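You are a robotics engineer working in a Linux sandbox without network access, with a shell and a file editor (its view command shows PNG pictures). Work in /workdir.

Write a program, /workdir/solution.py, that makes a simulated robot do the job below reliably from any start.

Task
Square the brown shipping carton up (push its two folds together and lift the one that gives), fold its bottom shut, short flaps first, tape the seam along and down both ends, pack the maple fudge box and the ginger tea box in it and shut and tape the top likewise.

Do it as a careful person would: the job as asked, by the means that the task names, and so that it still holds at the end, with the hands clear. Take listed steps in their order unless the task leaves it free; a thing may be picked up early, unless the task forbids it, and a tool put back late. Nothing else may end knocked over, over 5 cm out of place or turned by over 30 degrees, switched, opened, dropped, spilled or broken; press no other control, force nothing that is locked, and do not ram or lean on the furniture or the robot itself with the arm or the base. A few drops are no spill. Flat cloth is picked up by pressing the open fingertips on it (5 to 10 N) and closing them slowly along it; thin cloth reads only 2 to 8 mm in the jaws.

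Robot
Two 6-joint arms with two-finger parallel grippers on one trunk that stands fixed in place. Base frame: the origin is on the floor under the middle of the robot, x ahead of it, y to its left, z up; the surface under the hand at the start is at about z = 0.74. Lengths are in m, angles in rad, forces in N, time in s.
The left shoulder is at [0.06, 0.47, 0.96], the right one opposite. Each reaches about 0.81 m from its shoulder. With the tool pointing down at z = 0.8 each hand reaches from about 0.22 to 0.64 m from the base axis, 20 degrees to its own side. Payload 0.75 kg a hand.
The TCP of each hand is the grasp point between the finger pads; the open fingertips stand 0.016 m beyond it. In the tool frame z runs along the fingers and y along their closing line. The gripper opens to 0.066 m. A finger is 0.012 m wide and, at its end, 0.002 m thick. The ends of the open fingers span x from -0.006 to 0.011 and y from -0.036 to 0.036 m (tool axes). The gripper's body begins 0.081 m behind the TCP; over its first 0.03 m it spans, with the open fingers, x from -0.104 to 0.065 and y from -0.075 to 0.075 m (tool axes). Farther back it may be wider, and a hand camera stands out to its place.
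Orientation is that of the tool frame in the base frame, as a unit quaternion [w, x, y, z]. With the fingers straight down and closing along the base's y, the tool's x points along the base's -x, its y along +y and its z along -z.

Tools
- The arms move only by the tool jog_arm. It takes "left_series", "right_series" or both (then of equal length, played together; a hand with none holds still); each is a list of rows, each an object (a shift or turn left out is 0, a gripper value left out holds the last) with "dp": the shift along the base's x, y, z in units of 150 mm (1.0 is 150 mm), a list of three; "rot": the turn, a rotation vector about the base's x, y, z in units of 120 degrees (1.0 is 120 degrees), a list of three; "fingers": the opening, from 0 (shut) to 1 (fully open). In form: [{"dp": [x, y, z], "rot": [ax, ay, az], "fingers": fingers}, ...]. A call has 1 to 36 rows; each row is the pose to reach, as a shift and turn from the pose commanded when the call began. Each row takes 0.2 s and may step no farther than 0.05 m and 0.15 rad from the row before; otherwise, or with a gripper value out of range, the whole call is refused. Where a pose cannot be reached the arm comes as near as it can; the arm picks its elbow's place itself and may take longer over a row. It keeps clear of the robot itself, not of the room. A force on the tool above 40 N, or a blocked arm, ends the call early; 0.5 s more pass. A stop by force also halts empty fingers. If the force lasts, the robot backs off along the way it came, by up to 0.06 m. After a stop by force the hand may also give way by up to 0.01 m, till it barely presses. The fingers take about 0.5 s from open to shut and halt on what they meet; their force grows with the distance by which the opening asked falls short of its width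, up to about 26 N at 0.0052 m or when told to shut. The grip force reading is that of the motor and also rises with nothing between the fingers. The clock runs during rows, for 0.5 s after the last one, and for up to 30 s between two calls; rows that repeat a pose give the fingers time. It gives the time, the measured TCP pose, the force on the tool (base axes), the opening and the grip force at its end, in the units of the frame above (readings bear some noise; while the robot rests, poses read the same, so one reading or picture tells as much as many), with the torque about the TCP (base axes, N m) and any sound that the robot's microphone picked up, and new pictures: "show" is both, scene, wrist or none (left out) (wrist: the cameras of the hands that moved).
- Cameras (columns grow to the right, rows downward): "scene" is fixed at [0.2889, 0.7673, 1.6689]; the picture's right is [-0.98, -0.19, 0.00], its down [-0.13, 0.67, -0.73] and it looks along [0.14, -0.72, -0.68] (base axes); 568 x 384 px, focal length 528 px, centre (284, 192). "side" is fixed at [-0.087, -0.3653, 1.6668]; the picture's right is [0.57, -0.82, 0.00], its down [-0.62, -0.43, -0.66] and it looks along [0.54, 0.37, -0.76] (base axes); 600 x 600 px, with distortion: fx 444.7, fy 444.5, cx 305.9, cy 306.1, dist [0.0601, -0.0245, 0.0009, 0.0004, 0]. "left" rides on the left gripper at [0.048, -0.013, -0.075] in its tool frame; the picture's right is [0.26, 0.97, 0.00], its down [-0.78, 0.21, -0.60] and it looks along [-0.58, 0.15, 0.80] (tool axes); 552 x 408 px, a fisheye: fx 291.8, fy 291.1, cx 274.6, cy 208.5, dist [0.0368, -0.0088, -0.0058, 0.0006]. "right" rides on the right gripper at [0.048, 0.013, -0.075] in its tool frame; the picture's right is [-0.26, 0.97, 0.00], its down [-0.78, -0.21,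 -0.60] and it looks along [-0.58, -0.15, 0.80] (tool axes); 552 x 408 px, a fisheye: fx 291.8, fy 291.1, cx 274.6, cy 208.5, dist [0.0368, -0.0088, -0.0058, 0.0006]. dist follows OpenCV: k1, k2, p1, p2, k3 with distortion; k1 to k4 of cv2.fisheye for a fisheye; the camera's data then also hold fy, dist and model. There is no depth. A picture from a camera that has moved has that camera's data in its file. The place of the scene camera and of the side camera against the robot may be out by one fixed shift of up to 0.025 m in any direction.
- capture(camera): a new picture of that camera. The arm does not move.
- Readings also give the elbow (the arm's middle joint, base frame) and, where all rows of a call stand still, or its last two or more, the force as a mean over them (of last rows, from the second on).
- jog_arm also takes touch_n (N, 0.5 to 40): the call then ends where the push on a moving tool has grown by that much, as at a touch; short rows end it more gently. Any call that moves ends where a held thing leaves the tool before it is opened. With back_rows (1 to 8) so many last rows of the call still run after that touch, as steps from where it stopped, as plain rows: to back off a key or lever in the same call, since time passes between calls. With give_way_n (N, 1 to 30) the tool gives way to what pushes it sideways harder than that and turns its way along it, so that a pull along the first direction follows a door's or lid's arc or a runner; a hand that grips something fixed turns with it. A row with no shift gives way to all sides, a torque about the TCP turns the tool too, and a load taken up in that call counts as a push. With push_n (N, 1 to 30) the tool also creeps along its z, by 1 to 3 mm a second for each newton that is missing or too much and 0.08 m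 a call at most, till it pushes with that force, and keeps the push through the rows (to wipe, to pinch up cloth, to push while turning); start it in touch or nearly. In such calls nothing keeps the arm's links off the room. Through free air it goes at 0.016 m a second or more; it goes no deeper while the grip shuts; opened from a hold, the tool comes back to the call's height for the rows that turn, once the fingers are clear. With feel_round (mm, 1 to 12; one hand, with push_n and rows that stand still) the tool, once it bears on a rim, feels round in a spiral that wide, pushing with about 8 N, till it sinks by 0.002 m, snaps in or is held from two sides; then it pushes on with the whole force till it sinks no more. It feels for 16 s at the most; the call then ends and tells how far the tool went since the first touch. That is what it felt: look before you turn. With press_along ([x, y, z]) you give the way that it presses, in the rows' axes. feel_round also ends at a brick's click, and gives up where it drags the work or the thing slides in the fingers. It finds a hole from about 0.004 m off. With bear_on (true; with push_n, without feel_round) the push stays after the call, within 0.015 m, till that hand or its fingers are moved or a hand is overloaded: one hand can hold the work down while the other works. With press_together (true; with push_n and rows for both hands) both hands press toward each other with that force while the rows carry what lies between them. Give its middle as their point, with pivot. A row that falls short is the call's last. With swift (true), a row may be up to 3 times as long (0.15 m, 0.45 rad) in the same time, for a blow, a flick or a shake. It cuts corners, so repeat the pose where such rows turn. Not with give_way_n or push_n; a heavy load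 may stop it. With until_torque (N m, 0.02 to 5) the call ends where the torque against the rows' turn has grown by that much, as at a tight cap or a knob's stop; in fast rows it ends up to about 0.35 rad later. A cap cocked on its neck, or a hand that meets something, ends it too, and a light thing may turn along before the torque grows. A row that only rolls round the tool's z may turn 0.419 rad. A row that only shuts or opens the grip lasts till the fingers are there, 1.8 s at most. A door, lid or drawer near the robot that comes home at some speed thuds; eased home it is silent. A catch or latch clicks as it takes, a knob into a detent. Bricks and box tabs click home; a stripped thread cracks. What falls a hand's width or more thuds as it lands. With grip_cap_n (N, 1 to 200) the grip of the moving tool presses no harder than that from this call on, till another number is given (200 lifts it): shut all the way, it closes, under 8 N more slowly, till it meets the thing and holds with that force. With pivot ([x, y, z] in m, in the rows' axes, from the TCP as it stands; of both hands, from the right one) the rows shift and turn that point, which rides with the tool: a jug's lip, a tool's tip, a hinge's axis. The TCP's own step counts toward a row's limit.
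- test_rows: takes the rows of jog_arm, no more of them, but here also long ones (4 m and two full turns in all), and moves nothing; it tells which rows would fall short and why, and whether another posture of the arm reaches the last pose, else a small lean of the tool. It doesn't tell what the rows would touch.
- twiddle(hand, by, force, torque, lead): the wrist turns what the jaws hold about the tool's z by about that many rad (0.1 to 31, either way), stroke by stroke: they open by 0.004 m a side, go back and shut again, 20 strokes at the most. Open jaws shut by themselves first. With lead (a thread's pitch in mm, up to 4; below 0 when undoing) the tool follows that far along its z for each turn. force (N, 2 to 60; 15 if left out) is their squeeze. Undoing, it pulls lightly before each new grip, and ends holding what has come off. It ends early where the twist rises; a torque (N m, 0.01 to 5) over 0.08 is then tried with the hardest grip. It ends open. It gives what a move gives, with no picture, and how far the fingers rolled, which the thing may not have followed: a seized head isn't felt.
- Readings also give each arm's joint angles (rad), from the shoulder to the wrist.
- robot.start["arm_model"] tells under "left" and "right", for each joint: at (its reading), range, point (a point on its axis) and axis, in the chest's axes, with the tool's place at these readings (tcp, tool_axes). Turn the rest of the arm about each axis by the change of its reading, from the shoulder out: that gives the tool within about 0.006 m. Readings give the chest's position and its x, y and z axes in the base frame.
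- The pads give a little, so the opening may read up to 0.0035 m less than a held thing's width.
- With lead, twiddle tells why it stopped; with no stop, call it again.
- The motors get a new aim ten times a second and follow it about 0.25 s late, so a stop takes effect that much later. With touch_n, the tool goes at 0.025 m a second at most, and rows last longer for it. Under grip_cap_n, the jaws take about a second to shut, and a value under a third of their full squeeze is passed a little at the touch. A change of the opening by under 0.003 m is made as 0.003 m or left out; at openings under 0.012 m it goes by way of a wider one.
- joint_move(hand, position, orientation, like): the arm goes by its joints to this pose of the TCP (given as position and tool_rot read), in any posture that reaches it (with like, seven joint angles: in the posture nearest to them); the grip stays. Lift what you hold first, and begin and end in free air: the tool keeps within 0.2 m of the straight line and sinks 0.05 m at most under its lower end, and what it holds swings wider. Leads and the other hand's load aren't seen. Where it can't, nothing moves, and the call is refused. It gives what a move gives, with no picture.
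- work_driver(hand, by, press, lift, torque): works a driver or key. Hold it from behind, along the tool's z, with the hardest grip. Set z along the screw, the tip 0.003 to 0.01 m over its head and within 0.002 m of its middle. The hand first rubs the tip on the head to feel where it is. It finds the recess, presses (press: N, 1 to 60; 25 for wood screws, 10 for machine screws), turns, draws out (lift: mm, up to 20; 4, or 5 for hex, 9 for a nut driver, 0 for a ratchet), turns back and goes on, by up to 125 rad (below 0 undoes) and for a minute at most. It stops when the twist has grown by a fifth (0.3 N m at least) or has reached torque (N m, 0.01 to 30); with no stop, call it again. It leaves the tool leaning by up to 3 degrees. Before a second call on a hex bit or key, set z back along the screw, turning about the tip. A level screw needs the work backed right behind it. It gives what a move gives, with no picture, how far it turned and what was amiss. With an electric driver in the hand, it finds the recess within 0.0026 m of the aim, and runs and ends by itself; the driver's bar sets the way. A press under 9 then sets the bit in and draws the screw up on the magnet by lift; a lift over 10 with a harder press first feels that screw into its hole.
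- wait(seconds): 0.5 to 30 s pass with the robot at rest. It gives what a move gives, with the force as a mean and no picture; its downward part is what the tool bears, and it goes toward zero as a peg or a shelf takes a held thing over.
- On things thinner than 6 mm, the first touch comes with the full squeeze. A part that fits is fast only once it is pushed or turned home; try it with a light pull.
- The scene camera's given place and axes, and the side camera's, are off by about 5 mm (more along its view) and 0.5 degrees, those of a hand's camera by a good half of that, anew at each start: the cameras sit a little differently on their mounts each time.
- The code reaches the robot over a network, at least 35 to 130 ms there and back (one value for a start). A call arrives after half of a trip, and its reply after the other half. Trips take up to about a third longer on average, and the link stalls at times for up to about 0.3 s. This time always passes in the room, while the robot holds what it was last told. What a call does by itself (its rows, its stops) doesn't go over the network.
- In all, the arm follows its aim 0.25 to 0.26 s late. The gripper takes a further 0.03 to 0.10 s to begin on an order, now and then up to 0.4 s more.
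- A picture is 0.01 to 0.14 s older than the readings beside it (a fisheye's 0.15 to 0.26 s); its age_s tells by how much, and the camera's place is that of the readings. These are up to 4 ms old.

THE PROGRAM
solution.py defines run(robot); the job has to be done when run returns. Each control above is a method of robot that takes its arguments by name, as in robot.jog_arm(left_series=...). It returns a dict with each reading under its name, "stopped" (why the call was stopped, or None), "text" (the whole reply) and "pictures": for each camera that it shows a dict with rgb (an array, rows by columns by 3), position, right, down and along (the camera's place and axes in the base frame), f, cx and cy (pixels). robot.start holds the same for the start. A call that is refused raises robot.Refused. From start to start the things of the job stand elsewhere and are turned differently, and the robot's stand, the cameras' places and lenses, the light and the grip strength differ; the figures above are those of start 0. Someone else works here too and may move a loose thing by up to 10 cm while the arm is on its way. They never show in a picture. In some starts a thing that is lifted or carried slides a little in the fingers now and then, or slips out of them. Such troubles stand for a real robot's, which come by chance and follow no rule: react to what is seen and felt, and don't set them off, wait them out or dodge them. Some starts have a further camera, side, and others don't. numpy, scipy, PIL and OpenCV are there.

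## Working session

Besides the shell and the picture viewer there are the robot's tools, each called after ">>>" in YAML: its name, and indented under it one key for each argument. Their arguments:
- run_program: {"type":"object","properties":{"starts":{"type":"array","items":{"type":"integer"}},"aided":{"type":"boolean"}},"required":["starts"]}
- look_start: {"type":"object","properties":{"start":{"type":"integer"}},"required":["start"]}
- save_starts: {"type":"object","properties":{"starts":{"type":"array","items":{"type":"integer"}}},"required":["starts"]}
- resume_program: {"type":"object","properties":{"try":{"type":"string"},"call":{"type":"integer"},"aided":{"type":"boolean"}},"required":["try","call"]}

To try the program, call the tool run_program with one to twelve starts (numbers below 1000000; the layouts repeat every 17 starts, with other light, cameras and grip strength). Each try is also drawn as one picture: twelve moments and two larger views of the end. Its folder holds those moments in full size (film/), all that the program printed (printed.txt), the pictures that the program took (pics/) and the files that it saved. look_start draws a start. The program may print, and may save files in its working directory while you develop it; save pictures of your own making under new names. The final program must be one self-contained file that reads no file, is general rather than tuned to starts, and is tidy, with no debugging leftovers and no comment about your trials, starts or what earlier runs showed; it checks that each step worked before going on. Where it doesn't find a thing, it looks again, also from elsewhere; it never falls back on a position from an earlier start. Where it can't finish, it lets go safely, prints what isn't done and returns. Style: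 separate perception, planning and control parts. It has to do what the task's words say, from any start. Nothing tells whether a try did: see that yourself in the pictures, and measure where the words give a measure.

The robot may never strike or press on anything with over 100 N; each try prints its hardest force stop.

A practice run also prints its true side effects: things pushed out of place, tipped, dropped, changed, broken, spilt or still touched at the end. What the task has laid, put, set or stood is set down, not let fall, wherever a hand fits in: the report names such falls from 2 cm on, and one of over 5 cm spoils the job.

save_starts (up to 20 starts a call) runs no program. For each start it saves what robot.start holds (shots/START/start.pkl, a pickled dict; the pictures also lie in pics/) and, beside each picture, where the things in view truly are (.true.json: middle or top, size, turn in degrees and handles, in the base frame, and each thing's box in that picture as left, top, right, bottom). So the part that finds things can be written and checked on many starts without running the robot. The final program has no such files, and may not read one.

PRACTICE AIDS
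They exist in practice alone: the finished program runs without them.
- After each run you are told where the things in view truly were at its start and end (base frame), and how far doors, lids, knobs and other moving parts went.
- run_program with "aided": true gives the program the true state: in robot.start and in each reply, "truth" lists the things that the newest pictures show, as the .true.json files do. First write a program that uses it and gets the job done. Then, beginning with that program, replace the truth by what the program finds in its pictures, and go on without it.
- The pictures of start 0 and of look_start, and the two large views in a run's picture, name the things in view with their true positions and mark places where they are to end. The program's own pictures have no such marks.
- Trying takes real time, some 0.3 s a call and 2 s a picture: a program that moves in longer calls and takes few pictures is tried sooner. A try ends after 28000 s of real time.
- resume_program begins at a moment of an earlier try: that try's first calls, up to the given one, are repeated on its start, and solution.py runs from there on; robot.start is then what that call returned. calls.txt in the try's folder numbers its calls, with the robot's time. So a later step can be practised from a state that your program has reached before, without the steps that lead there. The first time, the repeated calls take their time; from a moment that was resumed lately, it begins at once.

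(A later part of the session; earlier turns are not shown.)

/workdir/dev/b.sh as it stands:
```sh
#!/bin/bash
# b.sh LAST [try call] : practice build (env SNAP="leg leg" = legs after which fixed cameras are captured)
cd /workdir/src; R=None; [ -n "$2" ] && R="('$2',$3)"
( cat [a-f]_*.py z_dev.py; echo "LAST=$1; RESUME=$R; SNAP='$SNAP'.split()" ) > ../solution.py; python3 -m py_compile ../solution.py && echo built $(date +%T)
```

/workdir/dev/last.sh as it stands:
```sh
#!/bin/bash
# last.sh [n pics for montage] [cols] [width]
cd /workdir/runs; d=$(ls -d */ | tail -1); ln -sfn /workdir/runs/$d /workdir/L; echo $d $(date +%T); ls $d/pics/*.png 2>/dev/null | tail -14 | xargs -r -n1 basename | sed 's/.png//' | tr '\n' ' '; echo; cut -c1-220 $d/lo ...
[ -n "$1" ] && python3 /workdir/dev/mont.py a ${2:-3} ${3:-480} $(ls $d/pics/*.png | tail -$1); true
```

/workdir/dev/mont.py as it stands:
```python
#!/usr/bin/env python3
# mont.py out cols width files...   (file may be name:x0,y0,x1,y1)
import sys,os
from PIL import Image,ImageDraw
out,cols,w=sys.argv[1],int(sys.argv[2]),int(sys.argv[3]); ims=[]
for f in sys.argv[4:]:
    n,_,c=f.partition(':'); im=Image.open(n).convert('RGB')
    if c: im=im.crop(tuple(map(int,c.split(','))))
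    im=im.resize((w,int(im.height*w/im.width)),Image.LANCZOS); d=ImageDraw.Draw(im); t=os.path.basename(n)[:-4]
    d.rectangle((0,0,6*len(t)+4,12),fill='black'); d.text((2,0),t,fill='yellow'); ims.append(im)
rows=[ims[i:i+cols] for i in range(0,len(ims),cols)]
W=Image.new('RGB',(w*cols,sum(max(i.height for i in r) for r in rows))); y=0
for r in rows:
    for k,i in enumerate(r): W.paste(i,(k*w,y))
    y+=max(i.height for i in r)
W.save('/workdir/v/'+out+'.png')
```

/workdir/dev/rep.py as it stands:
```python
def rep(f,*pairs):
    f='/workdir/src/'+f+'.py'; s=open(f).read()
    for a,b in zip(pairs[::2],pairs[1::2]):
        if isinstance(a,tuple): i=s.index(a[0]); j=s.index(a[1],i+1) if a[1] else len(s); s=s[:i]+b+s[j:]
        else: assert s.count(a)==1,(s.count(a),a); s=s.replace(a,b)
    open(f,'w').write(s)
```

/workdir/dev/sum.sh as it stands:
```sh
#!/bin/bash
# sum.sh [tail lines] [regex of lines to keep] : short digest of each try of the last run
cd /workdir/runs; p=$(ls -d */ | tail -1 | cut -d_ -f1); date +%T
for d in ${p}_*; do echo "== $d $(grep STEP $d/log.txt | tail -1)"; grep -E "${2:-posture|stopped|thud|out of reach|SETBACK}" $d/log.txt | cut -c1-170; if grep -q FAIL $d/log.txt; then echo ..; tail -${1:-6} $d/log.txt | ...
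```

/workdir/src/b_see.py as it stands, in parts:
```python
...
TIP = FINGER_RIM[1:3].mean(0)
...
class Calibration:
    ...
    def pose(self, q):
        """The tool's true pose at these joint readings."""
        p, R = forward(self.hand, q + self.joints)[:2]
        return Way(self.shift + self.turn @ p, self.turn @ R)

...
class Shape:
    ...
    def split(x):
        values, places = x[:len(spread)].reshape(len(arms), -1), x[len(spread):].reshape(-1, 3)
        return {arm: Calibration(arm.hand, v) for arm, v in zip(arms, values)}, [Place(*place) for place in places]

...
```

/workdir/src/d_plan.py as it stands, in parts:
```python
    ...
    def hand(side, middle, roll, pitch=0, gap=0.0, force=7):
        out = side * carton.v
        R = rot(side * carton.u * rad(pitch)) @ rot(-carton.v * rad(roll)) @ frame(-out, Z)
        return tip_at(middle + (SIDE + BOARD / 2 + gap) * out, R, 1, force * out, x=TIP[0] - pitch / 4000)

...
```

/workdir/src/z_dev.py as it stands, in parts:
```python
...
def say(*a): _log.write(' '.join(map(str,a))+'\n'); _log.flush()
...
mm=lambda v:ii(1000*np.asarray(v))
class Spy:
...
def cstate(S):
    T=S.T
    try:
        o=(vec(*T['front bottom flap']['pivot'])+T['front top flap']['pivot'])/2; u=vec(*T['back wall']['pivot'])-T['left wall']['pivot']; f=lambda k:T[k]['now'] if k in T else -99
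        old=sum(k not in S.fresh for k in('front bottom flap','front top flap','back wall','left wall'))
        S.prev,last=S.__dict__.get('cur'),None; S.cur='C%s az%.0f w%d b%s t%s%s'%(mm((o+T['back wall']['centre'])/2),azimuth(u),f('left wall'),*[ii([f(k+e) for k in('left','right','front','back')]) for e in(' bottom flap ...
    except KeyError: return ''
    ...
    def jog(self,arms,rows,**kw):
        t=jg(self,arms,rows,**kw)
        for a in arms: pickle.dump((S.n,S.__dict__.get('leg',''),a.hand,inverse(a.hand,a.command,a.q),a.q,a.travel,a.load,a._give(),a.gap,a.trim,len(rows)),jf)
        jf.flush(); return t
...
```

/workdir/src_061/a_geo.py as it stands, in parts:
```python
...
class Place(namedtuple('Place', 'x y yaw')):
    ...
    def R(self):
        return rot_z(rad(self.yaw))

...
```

```bash
cd /workdir/dev; ./sum.sh 11
```

```text
20:36:36
== 063_start0 STEP 5 fold call 145 t 267
..
    139 leave r(0,-2,-5)g33.4 C(427,-47,866) az-100 w86 b(0,0,1,0) t(0,0,2,0) 
  see w87 145 brown 0.16 (431,-42) -101.2 s0.54 
   check_carton 145 (0,1,0) 0.0 (55,57) (3,-3,0,0)
STEP 5 fold call 145 t 267
   approach 152 (0,1,0) 0.6 (32,41) (3,-3,0,0)
    153 lower l(0,1,0)g0.0 r(-1,0,-1)g66.0  
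    154 fold l(23,19,3)g0.0 r(5,-6,0)g66.0 C(428,-44,866) az-98 w87 b(83,90,-1,-1) t(0,0,2,0) 
    156 hold l(-2,0,-1)g0.0 r(1,-1,-5)g63.7 C(424,-35,866) az-98 w87 b(96,102,-1,-1) t(0,0,1,0) 
    157 leave l(-1,-2,3)g0.0 C(424,-34,866) az-98 w87 b(96,101,-1,-1) t(0,0,1,0) 
    161 pinch l(1,0,-1)g0.0 C(422,-33,866) az-94 w89 b(95,101,-1,-1) t(0,0,1,0) 
FAIL the fingers closed beside the edge they were to pinch
== 063_start1 STEP 6 take_gun call 188 t 346
  posture right (-24,10,84,0,87,-24) margin -0.05 reach 0.574
    ! 199 right hand out of reach, approached as far as the arm can: row 23 (row 23: joint 5 at its end (1 is at the shoulder); short by 0.012 m and 0.07 rad)
FAIL a move ended early (out of reach)
..
    181 leave l(0,0,-2)g19.5 C(427,-69,866) az-3 w87 b(88,88,41,43) t(0,0,1,0) 
  see w90 188 brown 0.03 (427,-70) -3.8 s0.61 
   check_carton 188 (0,0,0) 0.4 (60,62) (99,87,42,99)
STEP 6 take_gun call 188 t 346
  see w90 191 red 0.03 (488,-621) -0.4 s0.69 [('(482,-620)', 0.0)]
  posture right (-24,10,84,0,87,-24) margin -0.05 reach 0.574
   approach 197 (2,-1,0) -0.0 (71) 
    198 grasp r(1,0,0)g21.6  slip(-5,2,0)(0,0,0)
    ! 199 right hand out of reach, approached as far as the arm can: row 23 (row 23: joint 5 at its end (1 is at the shoulder); short by 0.012 m and 0.07 rad)
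    199 lift r(0,0,0)g21.6  slip(-7,-1,-1)(0,0,0)
FAIL a move ended early (out of reach)
== 063_start10 STEP 8 tape call 198 t 365
  posture right (-21,-2,98,0,84,-25) margin 0.04 reach 0.549
..
    194 bring r(0,2,3)g21.8  slip(-5,3,0)(-7,0,0)
    198 press l(-1,-1,3)g31.0 C(437,-68,866) az-2 w89 t(0,0,0,4) slip(-5,4,1)(-7,0,0)
STEP 8 tape call 198 t 365
    202 behind r(1,0,1)g21.8  slip(-6,3,0)(-7,0,0)
    205 far_press l(-1,-1,3)g31.0 r(-2,3,-2)g26.4  slip(-11,19,0)(-7,0,0)
    ! 206 heard: rip, rip
    206 far_wall r(-1,5,-3)g26.6  slip(-11,19,0)(-7,0,0)
    207 far_ease l(-1,-1,3)g31.0 r(-4,8,1)g21.8  slip(1,4,0)(-7,0,0)
    ! 210 heard: rip
    210 far_edge r(10,-6,-16)g22.0  slip(1,6,-1)(0,0,0)
FAIL the roller does not run on the lid
== 063_start12 STEP 5 fold call 132 t 241
    ! 143 stopped in row 7 (right hand): the force on the tool passed its limit at 40 N (the readings are from after the stop); the commanded pose is now the measured one
FAIL a move ended early (stopped in row 7 (right hand): the force on the tool passed its limit at 40 N (the readings are from after the stop); the commanded pose is now t
..
    125 tip r(4,-3,3)g2.3 C(408,-51,867) az-91 w82 b t(0,0,1,0) 
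    126 leave r(2,-2,-2)g33.4 C(408,-51,866) az-91 w82 b t(0,0,1,0) 
  see w87 132 brown 0.16 (414,-49) -90.6 s0.50 
   check_carton 132 (0,-1,0) 0.0 (46,55) (0,3,0,0)
STEP 5 fold call 132 t 241
   approach 139 (0,-3,0) 0.4 (24,42) (0,3,0,0)
    141 lower l(1,1,-2)g0.0 r(0,-1,0)g66.1  
    142 fold l(33,27,10)g0.0 r(26,-24,29)g66.1 C(403,-44,866) az-81 w63 b(7,55,-1,-32) t(0,0,-1,6) 
    ! 143 stopped in row 7 (right hand): the force on the tool passed its limit at 40 N (the readings are from after the stop); the commanded pose is now the measured one
    143 hold l(0,0,0)g0.0 r(0,0,0)g66.1 C(412,-47,870) az-79 w68 b(4,56,-1,-28) t(0,-1,-1,8) 
FAIL a move ended early (stopped in row 7 (right hand): the force on the tool passed its limit at 40 N (the readings are from after the stop); the commanded pose is now t
== 063_start13 STEP 8 tape call 195 t 357
..
    195 press l(2,-2,3)g31.7 C(430,-72,866) az-4 w89 t(0,0,2,1) slip(-4,-2,3)(-3,0,0)
STEP 8 tape call 195 t 357
    199 behind r(0,0,1)g21.6 C(430,-72,866) az-3 w89 t(0,0,2,1) slip(-4,-2,2)(-2,0,0)
    202 far_press l(2,-2,3)g31.3 r(0,1,-3)g25.8 C(430,-72,866) az-4 w89 t(0,0,2,0) slip(-8,14,1)(-2,0,0)
    ! 203 heard: rip, rip
    203 far_wall r(0,2,-6)g26.0  slip(-8,14,1)(-2,0,0)
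    204 far_ease l(2,-2,3)g31.3 r(-5,7,-2)g21.8  slip(2,0,1)(-2,0,0)
    ! 207 heard: rip
    207 far_edge r(7,-7,-10)g21.8  slip(2,0,2)(4,0,0)
    208 first_half r(23,-19,-18)g26.9  slip(-2,18,-3)(-5,2,0)
FAIL the roller does not run on the lid
== 063_start3 STEP 6 take_gun call 163 t 296
    ! 173 stopped in row 21 (right hand): the held thing left the tool; the commanded pose is now the measured one
FAIL a move ended early (stopped in row 21 (right hand): the held thing left the tool; the commanded pose is now the measured one)
..
    155 slide l(2,1,-1)g2.4 C(424,-66,866) az-3 w89 b(88,87,55,47) t(0,0,2,0) 
    156 leave l(1,0,-4)g19.2 C(423,-66,866) az-3 w89 b(86,87,42,46) t(0,0,2,0) 
  see w90 163 brown 0.03 (417,-69) -3.3 s0.60 
   check_carton 163 (0,0,0) -0.0 (64,64) (90,87,42,45)
STEP 6 take_gun call 163 t 296
  see w90 166 red 0.03 (357,-570) 0.1 s0.73 [('(360,-570)', 0.0)]
   approach 171 (1,-1,0) -0.1 (77) 
    172 grasp r(-1,0,1)g21.6  slip(4,2,-1)(0,0,0)
    ! 173 stopped in row 21 (right hand): the held thing left the tool; the commanded pose is now the measured one
    173 lift r(0,0,0)g0.0  
FAIL a move ended early (stopped in row 21 (right hand): the held thing left the tool; the commanded pose is now the measured one)
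== 063_start5 STEP 1 clear_tray call 58 t 70
  posture left (18,33,47,10,101,-6) margin -0.10 reach 0.617
    ! 64 left hand out of reach, approached as far as the arm can: row 5 (row 5: joint 2 at its end (1 is at the shoulder); short by 0.012 m and 0.0 rad)
FAIL a move ended early (out of reach)
..
STEP 0 survey call 0 t 0
  see w90 53 red 0.16 (521,-541) -23.3 s0.74 [('(509,-546)', -24.0)]
  see w90 58 white 0.22 (740,-254) -83.5 s0.54 []
  cal (-8,-1,-1,4,23,39) (0,2,2,-4,-4,-6,1,1,1,1,-1,1,0)
  cal (0,0,0,20,-15,28) (0,1,-2,-2,-5,0,-1,-1,1,2,2,0,-1)
STEP 1 clear_tray call 58 t 70
  posture left (18,33,47,10,101,-6) margin -0.10 reach 0.617
   approach 63 (-4,1,0) -0.3 (54) 
    ! 64 left hand out of reach, approached as far as the arm can: row 5 (row 5: joint 2 at its end (1 is at the shoulder); short by 0.012 m and 0.0 rad)
    64 pinch l(0,0,0)g25.9 C(500,-217,746) az-69 w2 b t 
FAIL a move ended early (out of reach)
== 063_start6 STEP 5 fold call 131 t 234
..
    125 leave r(1,-2,-1)g33.3  
  see w84 131 brown 0.03 (409,-45) -90.6 s0.58 
   check_carton 131 (0,0,0) 0.0 (61,56) (0,3,0,0)
STEP 5 fold call 131 t 234
   approach 138 (0,0,0) 0.3 (38,38) (0,3,0,0)
    140 lower l(1,0,-2)g0.0 r(0,0,-1)g66.0  
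    141 fold l(4,3,2)g0.0 r(1,-5,-5)g66.0 C(424,-34,866) az-57 w22 b(3,5,-2,-4) t(0,0,-1,0) 
    143 hold l(11,7,5)g0.0 r(13,-8,1)g65.4 C(440,-23,866) az-53 w15 b(7,5,-6,-11) t(0,-4,-5,6) 
    144 leave l(-8,-7,-3)g0.0 C(444,39,868) az-51 w58 b(2,4,-4,-2) t(0,-1,-4,1) 
    148 pinch l(16,4,10)g0.0 C(454,50,865) az-48 w56 b(28,4,-20,-1) t(0,0,-18,2) 
FAIL the fingers closed beside the edge they were to pinch
```

```bash
cd /workdir/runs; for s in 0 6; do echo == $s; cut -c1-150 063_start$s/log.txt | sed -n '1,/STEP 5/p' | grep -v -E "^    [0-9]+ (lower|leave|clear|ease|press) "; done; for s in 1 3 10 12 13; do echo == $s; grep -E "cal |bend|see w.* brown| tip " 063_start$s/log.txt | cut -c1-130; done
```

```text
== 0
STEP 0 survey call 0 t 0
  see w90 53 red 0.16 (501,-567) -4.1 s0.70 [('(493,-568)', -5.0)]
  see w90 58 white 0.22 (744,-272) -100.1 s0.47 [('(822,-291)', -100.0)]
  cal (0,-1,0,-8,1,3) (0,1,4,-2,-2,-2,-1,1,1,1,-1,0,0)
  cal (-7,0,-1,23,-2,-29) (-1,0,-2,-4,-2,0,1,-1,1,1,0,-1,-1)
STEP 1 clear_tray call 58 t 72
   approach 63 (-4,-2,0) -0.1 (40) 
    64 pinch l(-1,-2,2)g3.9 C(522,-295,746) az-74 w2 b(0,-99,0,0) t(0,-99,0,0) 
    65 slide l(-1,-11,2)g3.9  
  see w90 71 green 0.03 (461,390) 31.6 s0.79 [('(463,386)', -148.0)]
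STEP 2 align_carton call 71 t 99
  see w90 76 brown 0.03 (524,-293) -74.2 s0.62 
   approach 80 (0,-2,0) -0.1 (36) 
    82 slide r(3,1,3)g19.6 C(432,-143,746) az-74 w2 b(0,-99,0,0) t(0,-99,0,0) 
  see w90 90 brown 0.03 (434,-141) -73.4 s0.61 
   approach 97 (0,0,0) 0.0 (8,32) 
    99 slide l(1,0,1)g19.1 r(3,2,4)g19.1 C(432,-161,746) az-88 w2 b(0,-99,0,0) t(0,-99,0,0) slip(277,25,94)(0,0,0)
  see w90 107 brown 0.03 (434,-160) -88.7 s0.61 
STEP 3 square call 107 t 157
   approach 113 (1,-2,0) 0.5 (31,44) 
    116 touch l(6,5,4)g0.0 r(3,-10,2)g10.1  
    117 push l(17,15,4)g0.0 r(12,-32,-1)g8.5 C(443,-150,768) az-89 w18 b t 
    119 lift l(13,12,4)g0.0 r(8,-8,9)g10.6 C(436,-71,820) az-88 w96 b t 
    123 bend r(4,2,9)g10.6 C(430,-28,796) az-87 w135 b t 
  see w93 131 brown 0.16 (431,-86) -87.9 s0.51 
STEP 4 stand call 131 t 214
   approach 136 (2,1,0) -0.8 (35) 
    137 pinch r(1,4,7)g4.8 C(429,-81,818) az-88 w94 b(0,0,0,-3) t 
    138 tip r(23,-17,30)g4.4 C(457,-66,877) az-88 w86 b(0,0,0,-1) t(0,0,12,0) 
  see w87 145 brown 0.16 (431,-42) -101.2 s0.54 
   check_carton 145 (0,1,0) 0.0 (55,57) (3,-3,0,0)
STEP 5 fold call 145 t 267
== 6
STEP 0 survey call 0 t 0
  see w90 53 red 0.16 (344,-448) -0.1 s0.65 [('(338,-449)', -1.0)]
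  see w90 58 white 0.22 (596,-98) -100.5 s0.49 [('(681,-116)', -100.0)]
  cal (-5,1,1,-6,16,25) (2,6,3,-3,-1,-3,0,0,3,4,-1,1,-1)
  cal (0,-1,-1,9,-7,21) (1,-1,2,-1,-2,1,0,0,0,2,1,0,0)
STEP 1 clear_tray call 58 t 67
   approach 63 (-3,0,0) -0.2 (42) 
    64 pinch l(2,-1,2)g3.9 C(338,-146,746) az-67 w2 b t(0,-99,0,0) 
    65 slide l(4,-24,2)g3.9  
  see w90 71 green 0.03 (452,429) 5.1 s0.82 [('(460,423)', 6.0)]
STEP 2 align_carton call 71 t 92
  see w90 76 brown 0.03 (339,-143) -66.5 s0.70 
   approach 83 (-1,1,0) 0.3 (14,26) 
    85 slide l(-2,-2,0)g20.1 r(3,-2,2)g19.5 C(404,-49,746) az-89 w2 b t(0,-99,0,0) slip(274,-104,95)(0,0,0)
  see w90 93 brown 0.03 (405,-45) -88.6 s0.73 
STEP 3 square call 93 t 126
   approach 99 (1,-1,0) 0.5 (39,48) 
    103 touch l(4,8,4)g0.0 r(5,-13,1)g9.6  
    104 push l(14,15,4)g0.0 r(21,-31,-1)g8.7 C(413,-38,768) az-88 w18 b t 
    106 lift l(11,12,4)g0.0 r(14,-7,9)g9.9 C(407,41,820) az-89 w96 b t 
    110 bend r(5,2,8)g10.2 C(397,84,796) az-88 w135 b t 
  see w90 118 brown 0.16 (397,31) -88.4 s0.54 C(397,28,818) az-89 w91 b t
STEP 4 stand call 118 t 183
   approach 122 (1,-3,0) -0.2 (31) 
    123 pinch r(1,6,8)g3.6 C(396,31,818) az-89 w93 b(0,0,0,-6) t 
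    124 tip r(3,-4,3)g2.4 C(408,-56,866) az-91 w83 b t(0,0,2,0) 
  see w84 131 brown 0.03 (409,-45) -90.6 s0.58 
   check_carton 131 (0,0,0) 0.0 (61,56) (0,3,0,0)
STEP 5 fold call 131 t 234
== 1
  cal (0,-1,-1,9,-9,-8) (1,3,-2,-9,-7,-1,0,1,1,0,-1,0,0)
  cal (3,0,-1,-12,-1,5) (2,1,2,0,-4,1,0,-1,1,0,0,0,0)
  see w90 76 brown 0.03 (506,-286) -94.7 s0.77 
  see w90 90 brown 0.03 (436,-156) -94.8 s0.79 
  see w90 103 brown 0.03 (436,-156) -94.8 s0.79 
  see w90 117 brown 0.03 (433,-174) -90.3 s0.78 
    134 bend r(7,2,9)g10.9 C(435,-39,796) az-89 w135 b t 
  see w90 142 brown 0.03 (433,-103) -90.6 s0.61 
    149 tip r(3,-4,2)g2.3 C(412,-60,866) az-90 w89 b t(0,0,2,0) 
  see w88 156 brown 0.03 (413,-58) -90.6 s0.62 
  see w90 188 brown 0.03 (427,-70) -3.8 s0.61 
== 3
  cal (-5,-1,0,23,11,45) (2,1,2,0,-2,-4,0,0,3,2,-1,1,0)
  cal (-1,0,1,-4,19,-27) (-2,-2,-2,-2,0,4,0,0,0,0,0,0,-1)
  see w90 76 brown 0.03 (314,-251) -90.2 s0.65 
  see w90 93 brown 0.03 (402,-165) -90.4 s0.70 
    110 bend r(3,2,8)g10.4 C(408,-31,796) az-88 w135 b t(0,0,1,0) 
  see w93 118 brown 0.03 (403,-96) -89.4 s0.61 C(408,-89,818) az-89 w91 b t(0,0,1,0)
    124 tip r(3,-3,3)g2.4 C(414,-52,867) az-90 w89 b(0,0,0,1) t(0,0,2,0) 
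  see w89 131 brown 0.03 (408,-54) -89.8 s0.61 
  see w90 163 brown 0.03 (417,-69) -3.3 s0.60 
== 10
  cal (5,1,2,-15,3,8) (4,-1,0,-7,-9,-1,-1,2,1,2,-2,-1,1)
  cal (-7,-1,-1,26,15,-34) (1,-2,1,0,-3,1,1,-2,-1,0,0,-1,0)
  see w90 76 brown 0.03 (398,-293) -113.3 s0.72 
  see w90 91 brown 0.03 (432,-158) -113.0 s0.70 
  see w90 108 brown 0.03 (430,-174) -90.9 s0.70 
    125 bend r(5,1,7)g9.7 C(438,-42,796) az-92 w135 b t 
  see w93 133 brown 0.03 (432,-98) -91.5 s0.58 
    140 tip r(2,-4,0)g2.4 C(415,-62,867) az-91 w90 b t(0,0,2,0) 
  see w89 147 brown 0.03 (411,-56) -90.3 s0.58 
  see w90 179 brown 0.03 (434,-70) -2.4 s0.63 
== 12
  cal (-1,-1,-2,-2,4,-41) (-2,1,-4,-2,0,-1,1,-1,0,0,-1,0,-1)
  cal (7,1,1,-17,-26,-12) (2,-2,-2,1,3,1,-1,1,0,-1,0,1,-1)
  see w90 76 brown 0.03 (343,-143) -72.0 s0.70 
  see w90 92 brown 0.03 (431,-25) -88.1 s0.73 
    109 bend r(4,-1,9)g9.9 C(420,103,796) az-89 w135 b t 
  see w93 117 brown 0.16 (422,44) -89.6 s0.55 C(417,45,818) az-90 w91 b t
    125 tip r(4,-3,3)g2.3 C(408,-51,867) az-91 w82 b t(0,0,1,0) 
  see w87 132 brown 0.16 (414,-49) -90.6 s0.50 
== 13
  cal (2,0,-1,-7,-8,0) (-1,0,3,-7,-4,0,-1,2,1,4,-3,0,1)
  cal (-7,0,0,25,-3,11) (1,0,-1,2,-4,1,1,-2,1,1,0,-1,-1)
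  see w90 75 brown 0.03 (465,-183) -59.1 s0.77 
  see w90 92 brown 0.03 (441,-163) -83.6 s0.77 
  see w90 109 brown 0.03 (434,-153) -90.0 s0.80 
    126 bend r(5,2,8)g10.7 C(434,-21,796) az-89 w135 b t(0,0,1,0) 
  see w93 134 brown 0.03 (434,-79) -90.2 s0.64 
    140 tip r(3,-2,2)g2.3 C(411,-57,866) az-91 w89 b t(0,0,2,0) 
  see w89 147 brown 0.03 (413,-53) -90.5 s0.64 
  see w90 177 brown 0.03 (432,-70) -3.9 s0.67 
```

```bash
cd /workdir/dev; python3 - <<'E'
from rep import rep
rep('z_dev',"""    def jog(self,arms,rows,**kw):
""","""    def jog(self,arms,rows,**kw):
        k=dict(f.split(':') for f in FINE).get(S.__dict__.get('leg',''))
        if k and len(rows)>int(k):
            t=''
            for i in range(0,len(rows),int(k)):
                t+=jog(self,arms,rows[i:i+int(k)],**kw); say('      .',S.n,i,*['%s%s e%sg%.1f'%(a.hand[0],mm(a.pose.p+a.pose.R@TIP),mm(a.reading.p-a.command.p),1e3*a.gap) for a in arms],cstate(S))
                if S.leg in SNAP: S.capture(camera='scene')
            return t
""")
E
sed -i "s/SNAP='\$SNAP'.split()/SNAP='\$SNAP'.split(); FINE='\$FINE'.split()/" b.sh; FINE="fold:1" SNAP=fold ./b.sh 5 063_start6 131; python3 mont.py a 2 568 ../runs/062_start13/film/*end* 2>/dev/null || ls ../runs/062_start13/film
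```

```text
built 20:39:28
00_0s.png
01_22s.png
02_46s.png
03_72s.png
04_99s.png
05_126s.png
06_152s.png
07_195s.png
08_250s.png
09_316s.png
10_383s.png
11_451s.png
```

>>> resume_program:
  try: "063_start6"
  call: 131
  aided: true

```text
start 6: the program ran to its end; ended at 275 s after 62 calls; force stops 0; side effects: parcel tray was pushed out of place; parcel is still touched; parcel left bottom is still touched; parcel front bottom is still touched; picture: runs/064_start6/film.png
truly, at the start (base frame, m): brown shipping carton middle [0.309, -0.077, 0.742], turned -67.0 degrees; maple fudge box middle [0.327, 0.27, 0.78], turned 8.0 degrees; brown shipping carton inside top [0.268, -0.094, 0.818], turned -67.0 degrees; ginger tea box middle [0.343, 0.154, 0.779], turned 8.0 degrees; treat tray middle [0.335, 0.209, 0.745], turned 8.0 degrees; brown shipping carton left wall middle [0.295, -0.045, 0.748], turned to 2.0 degrees (shut 90.0, open 0.0); brown shipping carton back wall middle [0.368, -0.215, 0.751], turned to 178.0 degrees (shut 90.0, open 0.0); brown shipping carton left top flap middle [0.373, -0.011, 0.748], turned to 0.0 degrees (shut 90.0, open 0.0); brown shipping carton front top flap middle [0.39, -0.042, 0.742], turned to 0.0 degrees (shut 90.0, open 0.0); brown shipping carton left bottom flap middle [0.217, -0.078, 0.748], turned to 0.0 degrees (shut 90.0, open 0.0); brown shipping carton front bottom flap middle [0.227, -0.112, 0.742], turned to 0.0 degrees (shut 90.0, open 0.0); brown shipping carton back top flap middle [0.449, -0.18, 0.751], turned to 0.0 degrees (shut 90.0, open 0.0); brown shipping carton back bottom flap middle [0.286, -0.25, 0.751], turned to 0.0 degrees (shut 90.0, open 0.0); carton leaflet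 middle [0.681, -0.116, 0.873], turned -100.0 degrees; red tape gun middle [0.338, -0.449, 0.769], turned -1.0 degrees
truly, at the end (base frame, m): brown shipping carton middle [0.395, 0.036, 0.862], turned -53.0 degrees; maple fudge box middle [0.454, 0.485, 0.78], turned 6.0 degrees; brown shipping carton inside top [0.453, 0.08, 0.913], turned -53.0 degrees; ginger tea box middle [0.464, 0.373, 0.779], turned 2.0 degrees; brown shipping carton front bottom flap middle [0.374, 0.02, 0.944], turned to -30.2 degrees (shut 90.0, open 0.0); brown shipping carton left bottom flap middle [0.383, 0.074, 0.947], turned to 15.8 degrees (shut 90.0, open 0.0); brown shipping carton back wall middle [0.525, -0.041, 0.867], turned to 159.0 degrees (shut 90.0, open 0.0); brown shipping carton back bottom flap middle [0.522, -0.043, 0.956], turned to -6.4 degrees (shut 90.0, open 0.0); brown shipping carton right bottom flap middle [0.521, -0.092, 0.949], turned to 7.7 degrees (shut 90.0, open 0.0); brown shipping carton right wall middle [0.525, -0.092, 0.865], turned to 21.0 degrees (shut 90.0, open 0.0); brown shipping carton left wall middle [0.395, 0.087, 0.865], turned to 21.0 degrees (shut 90.0, open 0.0); brown shipping carton back top flap middle [0.53, -0.037, 0.779], turned to 1.2 degrees (shut 90.0, open 0.0); brown shipping carton front top flap middle [0.387, 0.03, 0.776], turned to -26.2 degrees (shut 90.0, open 0.0); brown shipping carton right top flap middle [0.529, -0.09, 0.78], turned to -4.2 degrees (shut 90.0, open 0.0); brown shipping carton left top flap middle [0.401, 0.091, 0.78], turned to 0.6 degrees (shut 90.0, open 0.0); carton leaflet middle [0.696, -0.116, 0.873], turned -98.0 degrees
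truly, parts that move: brown shipping carton left wall turns from 90 (shut) to 0 (open) degrees: 2 at the start, 2 to 135 on the way, 21 at the end; brown shipping carton back wall turns from 90 (shut) to 0 (open) degrees: 178 at the start, 45 to 178 on the way, 159 at the end; brown shipping carton left top flap turns from 90 (shut) to 0 (open) degrees: 0 at the start, 0 to 0.6 on the way, 0.6 at the end; brown shipping carton front top flap turns from 90 (shut) to 0 (open) degrees: 0 at the start, -26.2 to 1.5 on the way, -26.2 at the end; brown shipping carton left bottom flap turns from 90 (shut) to 0 (open) degrees: 0 at the start, 0 to 15.8 on the way, 15.8 at the end; brown shipping carton front bottom flap turns from 90 (shut) to 0 (open) degrees: 0 at the start, -30.2 to 0.2 on the way, -30.2 at the end; brown shipping carton back top flap turns from 90 (shut) to 0 (open) degrees: 0 at the start, -0.3 to 9.5 on the way, 1.2 at the end; brown shipping carton back bottom flap turns from 90 (shut) to 0 (open) degrees: 0 at the start, -18.2 to 0.2 on the way, -6.4 at the end
```

```bash
cd /workdir/dev; ./last.sh | head -34; cat mont.py; ls ../L/pics/*scene.png | head -30 | xargs -n1 basename | tr '\n' ' '
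```

```text
064_start6/ 20:46:06
191_scene 193_scene 195_scene 197_scene 199_scene 201_scene 203_scene 205_scene 207_scene 209_scene 211_scene 213_scene 214_scene 223_scene 
STEP 5 fold call 131 t 0
   approach 138 (0,1,0) 0.1 (37,38) (0,3,0,0)
    140 lower l(0,0,-1)g0.0 r(-1,1,-2)g66.0 C(408,-56,866) az-91 w83 b t(0,0,2,0) 
      . 141 0 l(433,92,964) e(-2,4,-10)g0.0 r(425,-148,974) e(-2,-3,-8)g66.0 
      . 143 1 l(433,85,967) e(-2,3,-9)g0.0 r(425,-142,975) e(-2,-3,-8)g66.0 
      . 145 2 l(433,78,968) e(-2,3,-9)g0.0 r(427,-137,977) e(-1,-4,-8)g66.0 C(408,-54,866) az-91 w83 b t(0,0,2,0)
      . 147 3 l(432,72,969) e(-2,3,-10)g0.0 r(426,-130,978) e(-1,-4,-8)g66.0 C(408,-48,866) az-90 w83 b t(0,0,1,0)
      . 149 4 l(434,69,967) e(0,6,-10)g0.0 r(428,-126,978) e(1,-6,-8)g66.0 C(408,-48,866) az-90 w83 b(3,4,0,0) t(0,0,1,0)
      . 151 5 l(436,66,966) e(2,9,-11)g0.0 r(429,-122,978) e(2,-7,-8)g66.0 C(408,-48,866) az-90 w83 b(5,7,0,0) t(0,0,1,0)
      . 153 6 l(438,64,965) e(5,11,-10)g0.0 r(430,-119,977) e(4,-10,-8)g66.0 C(408,-48,866) az-89 w83 b(8,10,0,0) t(0,0,1,0)
      . 155 7 l(440,61,963) e(8,13,-10)g0.0 r(431,-116,977) e(5,-12,-7)g66.0 C(408,-48,866) az-89 w82 b(11,13,0,0) t(0,0,1,0)
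      . 157 8 l(442,59,960) e(10,16,-10)g0.0 r(432,-111,975) e(6,-13,-7)g66.0 C(408,-48,866) az-89 w82 b(14,19,0,0) t(0,0,1,0)
      . 159 9 l(442,54,958) e(11,16,-10)g0.0 r(433,-108,974) e(8,-15,-6)g66.0 C(397,-48,866) az-83 w76 b(15,22,-1,-3) t(0,0,1,0)
      . 161 10 l(442,50,955) e(11,16,-10)g0.0 r(436,-104,974) e(10,-17,-4)g66.0 C(389,-44,866) az-78 w65 b(6,23,-1,-8) t(0,0,1,0)
      . 163 11 l(444,50,950) e(13,20,-11)g0.0 r(438,-101,973) e(12,-19,-2)g66.0 C(391,-40,866) az-78 w61 b(7,24,-1,-10) t
      . 165 12 l(446,48,949) e(15,23,-9)g0.0 r(441,-98,971) e(15,-21,0)g66.0 C(394,-36,866) az-78 w57 b(6,25,-1,-13) t
      . 167 13 l(448,46,947) e(17,23,-7)g0.0 r(440,-95,964) e(14,-21,-3)g66.0 C(399,-30,866) az-78 w50 b(6,26,-2,-16) t
      . 169 14 l(450,45,944) e(19,25,-6)g0.0 r(443,-93,962) e(16,-23,0)g66.0 C(402,-28,866) az-78 w47 b(6,27,-2,-18) t(0,0,0,1)
      . 171 15 l(440,32,939) e(9,14,-7)g0.0 r(438,-84,954) e(11,-17,-5)g66.0 C(414,-28,866) az-70 w29 b(4,14,-2,-11) t
      . 173 16 l(434,26,932) e(6,7,-5)g0.0 r(430,-73,947) e(3,-9,-7)g66.0 C(416,-32,866) az-64 w25 b(3,10,-2,-8) t
      . 175 17 l(433,25,927) e(6,6,-4)g0.0 r(429,-69,941) e(2,-8,-8)g66.0 C(418,-34,866) az-61 w25 b(3,9,-2,-8) t
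      . 177 18 l(433,24,923) e(6,6,-3)g0.0 r(429,-66,936) e(1,-8,-8)g66.0 C(420,-34,866) az-59 w24 b(3,9,-2,-8) t(0,0,-1,0)
      . 179 19 l(432,24,921) e(5,5,-2)g0.0 r(429,-64,931) e(4,-5,-3)g66.0 C(422,-34,866) az-58 w23 b(3,9,-2,-7) t(0,0,-1,0)
      . 181 20 l(432,23,920) e(6,5,2)g0.0 r(429,-63,927) e(3,-5,-2)g66.0 
      . 183 21 l(433,22,920) e(6,4,6)g0.0 r(430,-62,922) e(4,-5,-3)g66.0 C(424,-34,866) az-57 w22 b(4,9,-2,-7) t(0,0,-1,0)
    185 fold l(4,3,2)g0.0 r(3,-5,-5)g66.0  
    187 hold l(11,8,4)g0.0 r(23,-12,17)g65.4 C(439,-23,865) az-53 w16 b(6,8,-5,-12) t(0,-8,-14,10) 
    188 leave l(-8,-6,-4)g0.0 C(436,-21,865) az-53 w16 b(2,8,-2,-13) t(0,-6,-14,8) 
    192 pinch l(-4,-7,14)g0.0 C(460,-2,864) az-53 w21 b(16,8,-30,-6) t(1,-4,-26,1) 
FAIL the fingers closed beside the edge they were to pinch
#!/usr/bin/env python3
# mont.py out cols width files...   (file may be name:x0,y0,x1,y1)
import sys,os
from PIL import Image,ImageDraw
out,cols,w=sys.argv[1],int(sys.argv[2]),int(sys.argv[3]); ims=[]
for f in sys.argv[4:]:
    n,_,c=f.partition(':'); im=Image.open(n).convert('RGB')
    if c: im=im.crop(tuple(map(int,c.split(','))))
    im=im.resize((w,int(im.height*w/im.width)),Image.LANCZOS); d=ImageDraw.Draw(im); t=os.path.basename(n)[:-4]
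    d.rectangle((0,0,6*len(t)+4,12),fill='black'); d.text((2,0),t,fill='yellow'); ims.append(im)
rows=[ims[i:i+cols] for i in range(0,len(ims),cols)]
W=Image.new('RGB',(w*cols,sum(max(i.height for i in r) for r in rows))); y=0
for r in rows:
    for k,i in enumerate(r): W.paste(i,(k*w,y))
    y+=max(i.height for i in r)
W.save('/workdir/v/'+out+'.png')
171_scene.png 173_scene.png 175_scene.png 177_scene.png 179_scene.png 181_scene.png 183_scene.png 185_scene.png 187_scene.png 189_scene.png 191_scene.png 193_scene.png 195_scene.png 197_scene.png 199_scene.png 201_scene.png 203_scene.png 205_scene.png 207_scene.png 209_scene.png 211_scene.png 213_scene.png 214_scene.png 223_scene.png 
```

```bash
cd /workdir/runs; for s in 1 3 10 13; do echo == $s; cut -c1-150 063_start$s/log.txt | sed -n '/STEP 4/,/STEP 6/p' | grep -E "^    [0-9]+ (fold|hold|pinch|near|cross|far|ease) " | sed 's/ t(.*//'; done; cd ../dev; python3 mont.py a 3 568 ../runs/062_start13/film/11* ../runs/063_start3/film/11* ../runs/064_start6/pics/187_scene.png
```

```text
== 1
    148 pinch r(3,4,8)g3.9 C(431,-99,818) az-90 w92 b(0,0,0,-5) t 
    166 fold l(10,6,0)g0.0 r(5,-7,-4)g66.0 C(412,-54,866) az-88 w87 b(90,93,0,0)
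    168 hold l(4,4,-1)g0.0 r(3,-5,-7)g64.7 C(412,-53,866) az-88 w87 b(97,104,0,0)
    173 pinch l(-1,-2,-1)g2.6 C(412,-49,866) az-89 w87 b(95,102,1,0)
    174 near l(-3,-2,10)g3.4 C(415,-50,867) az-89 w87 b(94,102,70,0)
    176 cross r(-1,3,5)g0.0 C(416,-55,873) az-89 w87 b(89,88,72,0)
    178 far r(8,-3,18)g0.0 C(411,-57,871) az-90 w87 b(89,89,72,76)
    179 ease l(-4,-2,2)g2.3 r(0,0,1)g0.0 C(411,-52,868) az-91 w87 b(89,88,54,43)
== 3
    123 pinch r(1,3,7)g3.6 C(408,-86,818) az-89 w93 b(0,0,0,-6)
    141 fold l(9,7,1)g0.0 r(7,-7,-2)g66.0 C(413,-52,866) az-88 w87 b(87,89,0,0)
    143 hold l(4,3,-2)g0.0 r(1,-1,-3)g66.0 C(412,-52,866) az-88 w87 b(97,96,0,0)
    148 pinch l(-1,-2,-2)g2.4 C(415,-52,866) az-88 w88 b(94,95,1,0)
    149 near l(-1,-2,6)g2.8 C(418,-53,866) az-89 w89 b(94,94,74,0)
    151 cross r(-1,1,1)g0.0 C(421,-52,867) az-89 w89 b(89,88,73,0)
    153 far r(5,-3,6)g0.0 C(418,-54,866) az-89 w88 b(89,89,73,84)
    154 ease l(0,-1,1)g2.4 r(2,1,1)g0.0 C(417,-53,867) az-89 w89 b(88,87,54,48)
== 10
    139 pinch r(1,5,5)g4.2 C(435,-94,818) az-92 w94 b(0,0,0,-5) t 
    157 fold l(7,3,-1)g0.0 r(6,-7,-4)g66.0 C(414,-57,866) az-88 w87 b(89,91,0,0)
    159 hold l(-1,0,-1)g0.0 r(2,-2,-4)g65.8 C(414,-56,866) az-88 w87 b(95,96,0,0)
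    164 pinch l(-1,0,0)g2.4 C(416,-58,866) az-89 w88 b(92,94,0,0)
    165 near l(-2,-1,7)g2.6 C(416,-58,866) az-90 w89 b(92,92,74,0)
    167 cross r(-1,1,1)g0.0 C(419,-58,867) az-89 w89 b(89,88,74,0)
    169 far r(4,-1,10)g0.0 C(415,-60,866) az-90 w89 b(89,89,74,78)
    170 ease l(-2,0,2)g2.4 r(-2,1,4)g0.0 C(415,-58,867) az-90 w89 b(88,87,54,44)
== 13
    139 pinch r(1,5,8)g3.8 C(432,-75,818) az-90 w94 b(0,0,0,-6)
    155 fold l(10,7,0)g0.0 r(6,-7,-2)g65.9 C(412,-52,866) az-88 w87 b(89,90,-1,-1)
    157 hold l(1,2,-2)g0.0 r(1,-2,0)g65.9 C(411,-52,866) az-88 w87 b(97,96,-1,-1)
    162 pinch l(0,-1,-1)g2.3 C(413,-53,866) az-89 w88 b(92,95,1,-1)
    163 near l(-1,-1,7)g2.9 C(416,-54,866) az-90 w89 b(92,93,72,-1)
    165 cross r(-3,2,3)g0.0 C(420,-54,867) az-89 w89 b(89,88,72,0)
    167 far r(3,1,11)g0.0 C(416,-56,866) az-89 w88 b(89,89,72,79)
    168 ease l(-2,-1,0)g2.3 r(-2,2,2)g0.0 C(414,-54,867) az-90 w88 b(88,88,55,45)
```

View /workdir/v/a.png

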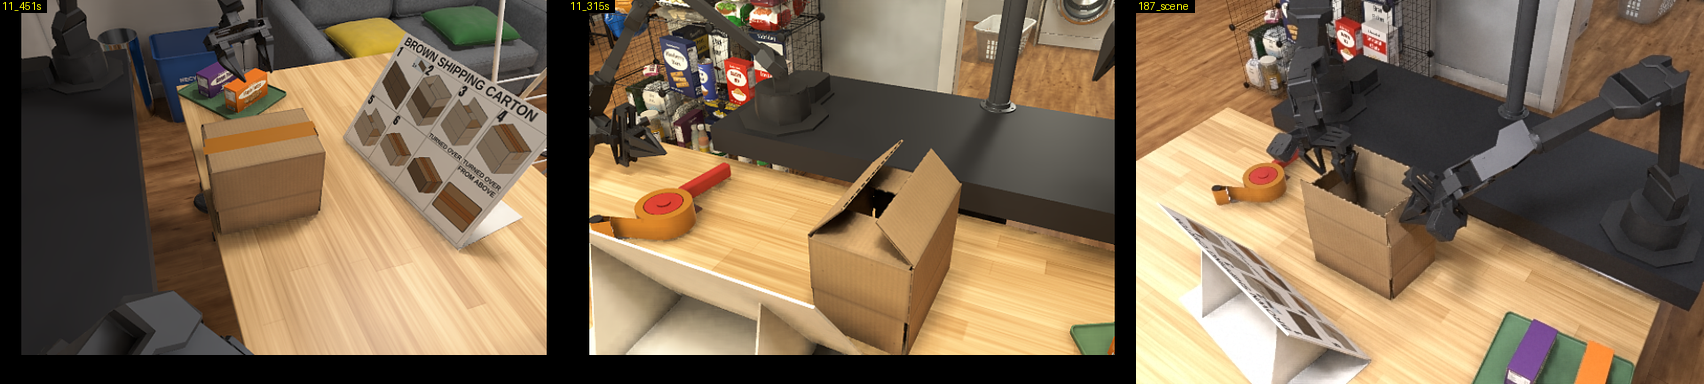

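```bash
cd /workdir/dev
cat k5.py; cat off.py
```

```text
exec(open('off.py').read())
def chk(nm,plan,*later):
    for h in SHOULDER:
        if getattr(plan['hover'],h):
            path=[w for p in(plan,*later) for l in p.values() for w in getattr(l,h)]; path=[raised(h,path[0])]+path
            q,m=posture(h,path,np.zeros(6)); m2=posture(h,path+[raised(h,path[-1])],q)[1]; r=max(reach(h,w) for w in path)
            if min(m,m2)<.1 or r>.59: print(nm,h[0],ii(deg(q)),'m %.2f %.2f r %.3f'%(m,m2,r))
if __name__=='__main__':
  for x,y in((.39,-.175),(.43,-.175),(.43,-.015),(.39,-.04)):
    chk(f'sq{x,y}',plan_square(Place(x,y,-90))); chk(f'st{x,y}',plan_stand(Place(x,y+.075,-90),88,Place(x,-.04,-90))); chk('drag',plan_drag(Place(x,y,-70),Place(x,y,-90)))
  for x in(.40,.435):
    st=Place(x,-.075,-4); pk=WORK.moved(-.02,.09,-90)
    for H,c in((ON_FLAPS,Place(x,-.04,-90)),(ON_BOTTOM,pk)):
        s,l=plan_fold(c,H,st); chk(f'short{x,H}',s,{n:Leg(right=g.right) for n,g in l.items()}); chk(f'long{x,H}',l); chk('wedge',plan_close_seam(st,H)); chk('steady',plan_steady(st,H))
        for g in(Place(.34,-.45,0),Place(.51,-.55,-24),Place(.51,-.42,4)): chk(f'gun{x,H,g[:]}',plan_take_gun(g),plan_tape(st,H,GUN_GRASP),plan_return_gun(g,GUN_GRASP))
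    chk('turn',plan_turn_over(st,st)); chk('swing',plan_swing(st,ON_BOTTOM,pk))
  for b in(Place(.52,.4,40),Place(.4,.5,-130)):
    for s in(1,-1): chk('pack',plan_pack(b,FUDGE,pk,s))
  q=None
  for n,l in plan_tape(Place(.4,-.075,-4),ON_BOTTOM,GUN_GRASP).items(): q=inverse('right',l.right[-1],q); print(n,ii(deg(q)),mm(l.right[-1].p),'%.2f'%(l.right[-1].load[3:]@l.right[-1].R[:,2]),end='; ')
import pickle,time,sys,json,glob
for f in('a_geo','b_see','c_things','d_plan','e_ctl','f_job'): exec(compile(open(f'/workdir/src/{f}.py').read(),f,'exec'))
np.set_printoptions(precision=3,suppress=True,linewidth=200)
ii=lambda v:'('+','.join(str(int(round(x))) for x in v)+')'
mm=lambda v:ii(1000*np.asarray(v))
class FA:
    def __init__(s,h): s.hand=h; s.calibration=Calibration(h)
    def read(s,r):
        h=s.hand; q=r[h+'_tool_rot']; s.reading=Way(vec(*r[h+'_position']),Rotation.from_quat(list(q[1:])+[q[0]]).as_matrix()); s.q=inverse(h,s.reading,vec(*r[h+'_joint angles'])[[0,1,3,4,5,6]]); s.gap=r[h+'_finger_gap']
def load(run):
    D,T=pickle.load(open(f'/workdir/runs/{run}/id.pkl','rb')); A={h:FA(h) for h in SHOULDER}; V=[]
    for h,r,pic in D: A[h].read(r); V.append(View(pic,A[h])); V[-1].r=r
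    return A,V,T
def tplace(t): return Place(*t['centre'][:2],t['yaw'])
def tflat(T):
    a=vec(*T['left wall']['centre']); b=vec(*T['back wall']['pivot']); u=unit((b-a)*(1,1,0)); o=(a+.11*u+b-.185*u)/2; return Place(*o[:2],azimuth(u))
def err(a,b,per=360): return '(%.0f,%.0f,%.1f)'%(1e3*(a.x-b.x),1e3*(a.y-b.y),wrap(a.yaw-b.yaw,per))
def draw(v,items,k=1):
    im=np.uint8(v.rgb*(.5+.5*v.free[...,None])); im=cv2.resize(im,None,fx=k,fy=k,interpolation=cv2.INTER_CUBIC)
    for sh,pl in items:
        e=sh.edges(v,pl)
        for p,d in zip(v.project(pl.world(e.points)),e.dark): cv2.circle(im,tuple(np.int32(((p+.5)*k-.5)*8).tolist()),10,(0,0,255) if d else (0,255,255),-1,cv2.LINE_AA,3)
    return im
def sheet(ims,cols,name='a',w=None):
    if w: ims=[cv2.resize(i,(w,int(i.shape[0]*w/i.shape[1])),interpolation=cv2.INTER_AREA) for i in ims]
    H=max(i.shape[0] for i in ims); W=max(i.shape[1] for i in ims); o=np.zeros((H*(-(-len(ims)//cols)),W*cols,3),np.uint8)
    for n,i in enumerate(ims): o[n//cols*H:n//cols*H+i.shape[0],n%cols*W:n%cols*W+i.shape[1]]=i
    cv2.imwrite(f'/workdir/v/{name}.png',o[...,::-1])
def startviews(n,A):
    r=pickle.load(open(f'/workdir/shots/{n}/start.pkl','rb')); o=[]
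    for h in A: A[h].read(r); o.append(View(r['pictures'][h],A[h]))
    return o
def loadcal(n):
    A,V,T=load(f'054_start{n}')
    for h,e in pickle.load(open(f'cal{n}.pkl','rb')).items(): A[h].calibration=Calibration(h,np.pad(e,(0,19-len(e))))
    return A,V+startviews(n,A),T
def ortho(v,pl,z,xr,yr,res=.0005):
    x,y=np.meshgrid(np.arange(*xr,res),np.arange(yr[1],yr[0],-res)); im=np.uint8(sample(v.rgb,v.project(pl.world(np.stack([x,y,z+0*x],-1)))))
    g=(abs(wrap(x,.02))<res/2)|(abs(wrap(y,.02))<res/2); im[g]=im[g]*.6+(0,100,100); im[(abs(x)<res/2)|(abs(y)<res/2)]=(0,0,255); return im
def runviews(run):
    f=open(f'/workdir/runs/{run}/views.pkl','rb'); A={h:FA(h) for h in SHOULDER}; V={}
    while f.peek(1):
        n,h,r,p,e,T=pickle.load(f); p['rgb']=cv2.imdecode(p['rgb'],1); setarm(A[h],r,p); A[h].calibration=Calibration(h,np.pad(e,(0,19-len(e)))); V[n]=(p,copy.copy(A[h]),A[h],T)
    class L(dict):
        def __getitem__(s,n): p,a,b,T=V[n]; v=View(p,a); v.arm=b; v.T=T; return v
    return L(V)
import copy

def setarm(a,r,p):
    if isinstance(r,tuple): a.reading,a.q,a.gap=Way(*r[0]),r[1],r[2]; return
    m=startviews(0,{a.hand:FA(a.hand)})[0].mount; R=Rotation.from_matrix(np.c_[p['right'],p['down'],p['along']]).as_matrix()@m[1].T; a.reading=Way(p['position']-R@m[0],R); a.q=inverse(a.hand,a.reading); a.gap=.066
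def wallpic(v,pl,end,top,res=.0005):
    y,z=np.meshgrid(np.arange(-.09,.09,res),np.arange(top+.01,max(top-.12,-.01),-res)); im=np.uint8((1.5*sample(v.rgb,v.project(pl.world(np.stack([0*y+end*.114,y,z],-1))))).clip(0,255))
    g=(abs(wrap(z-top,.01))<res/2)&(abs(y)>.06); im[g]=(0,255,255); return im
```

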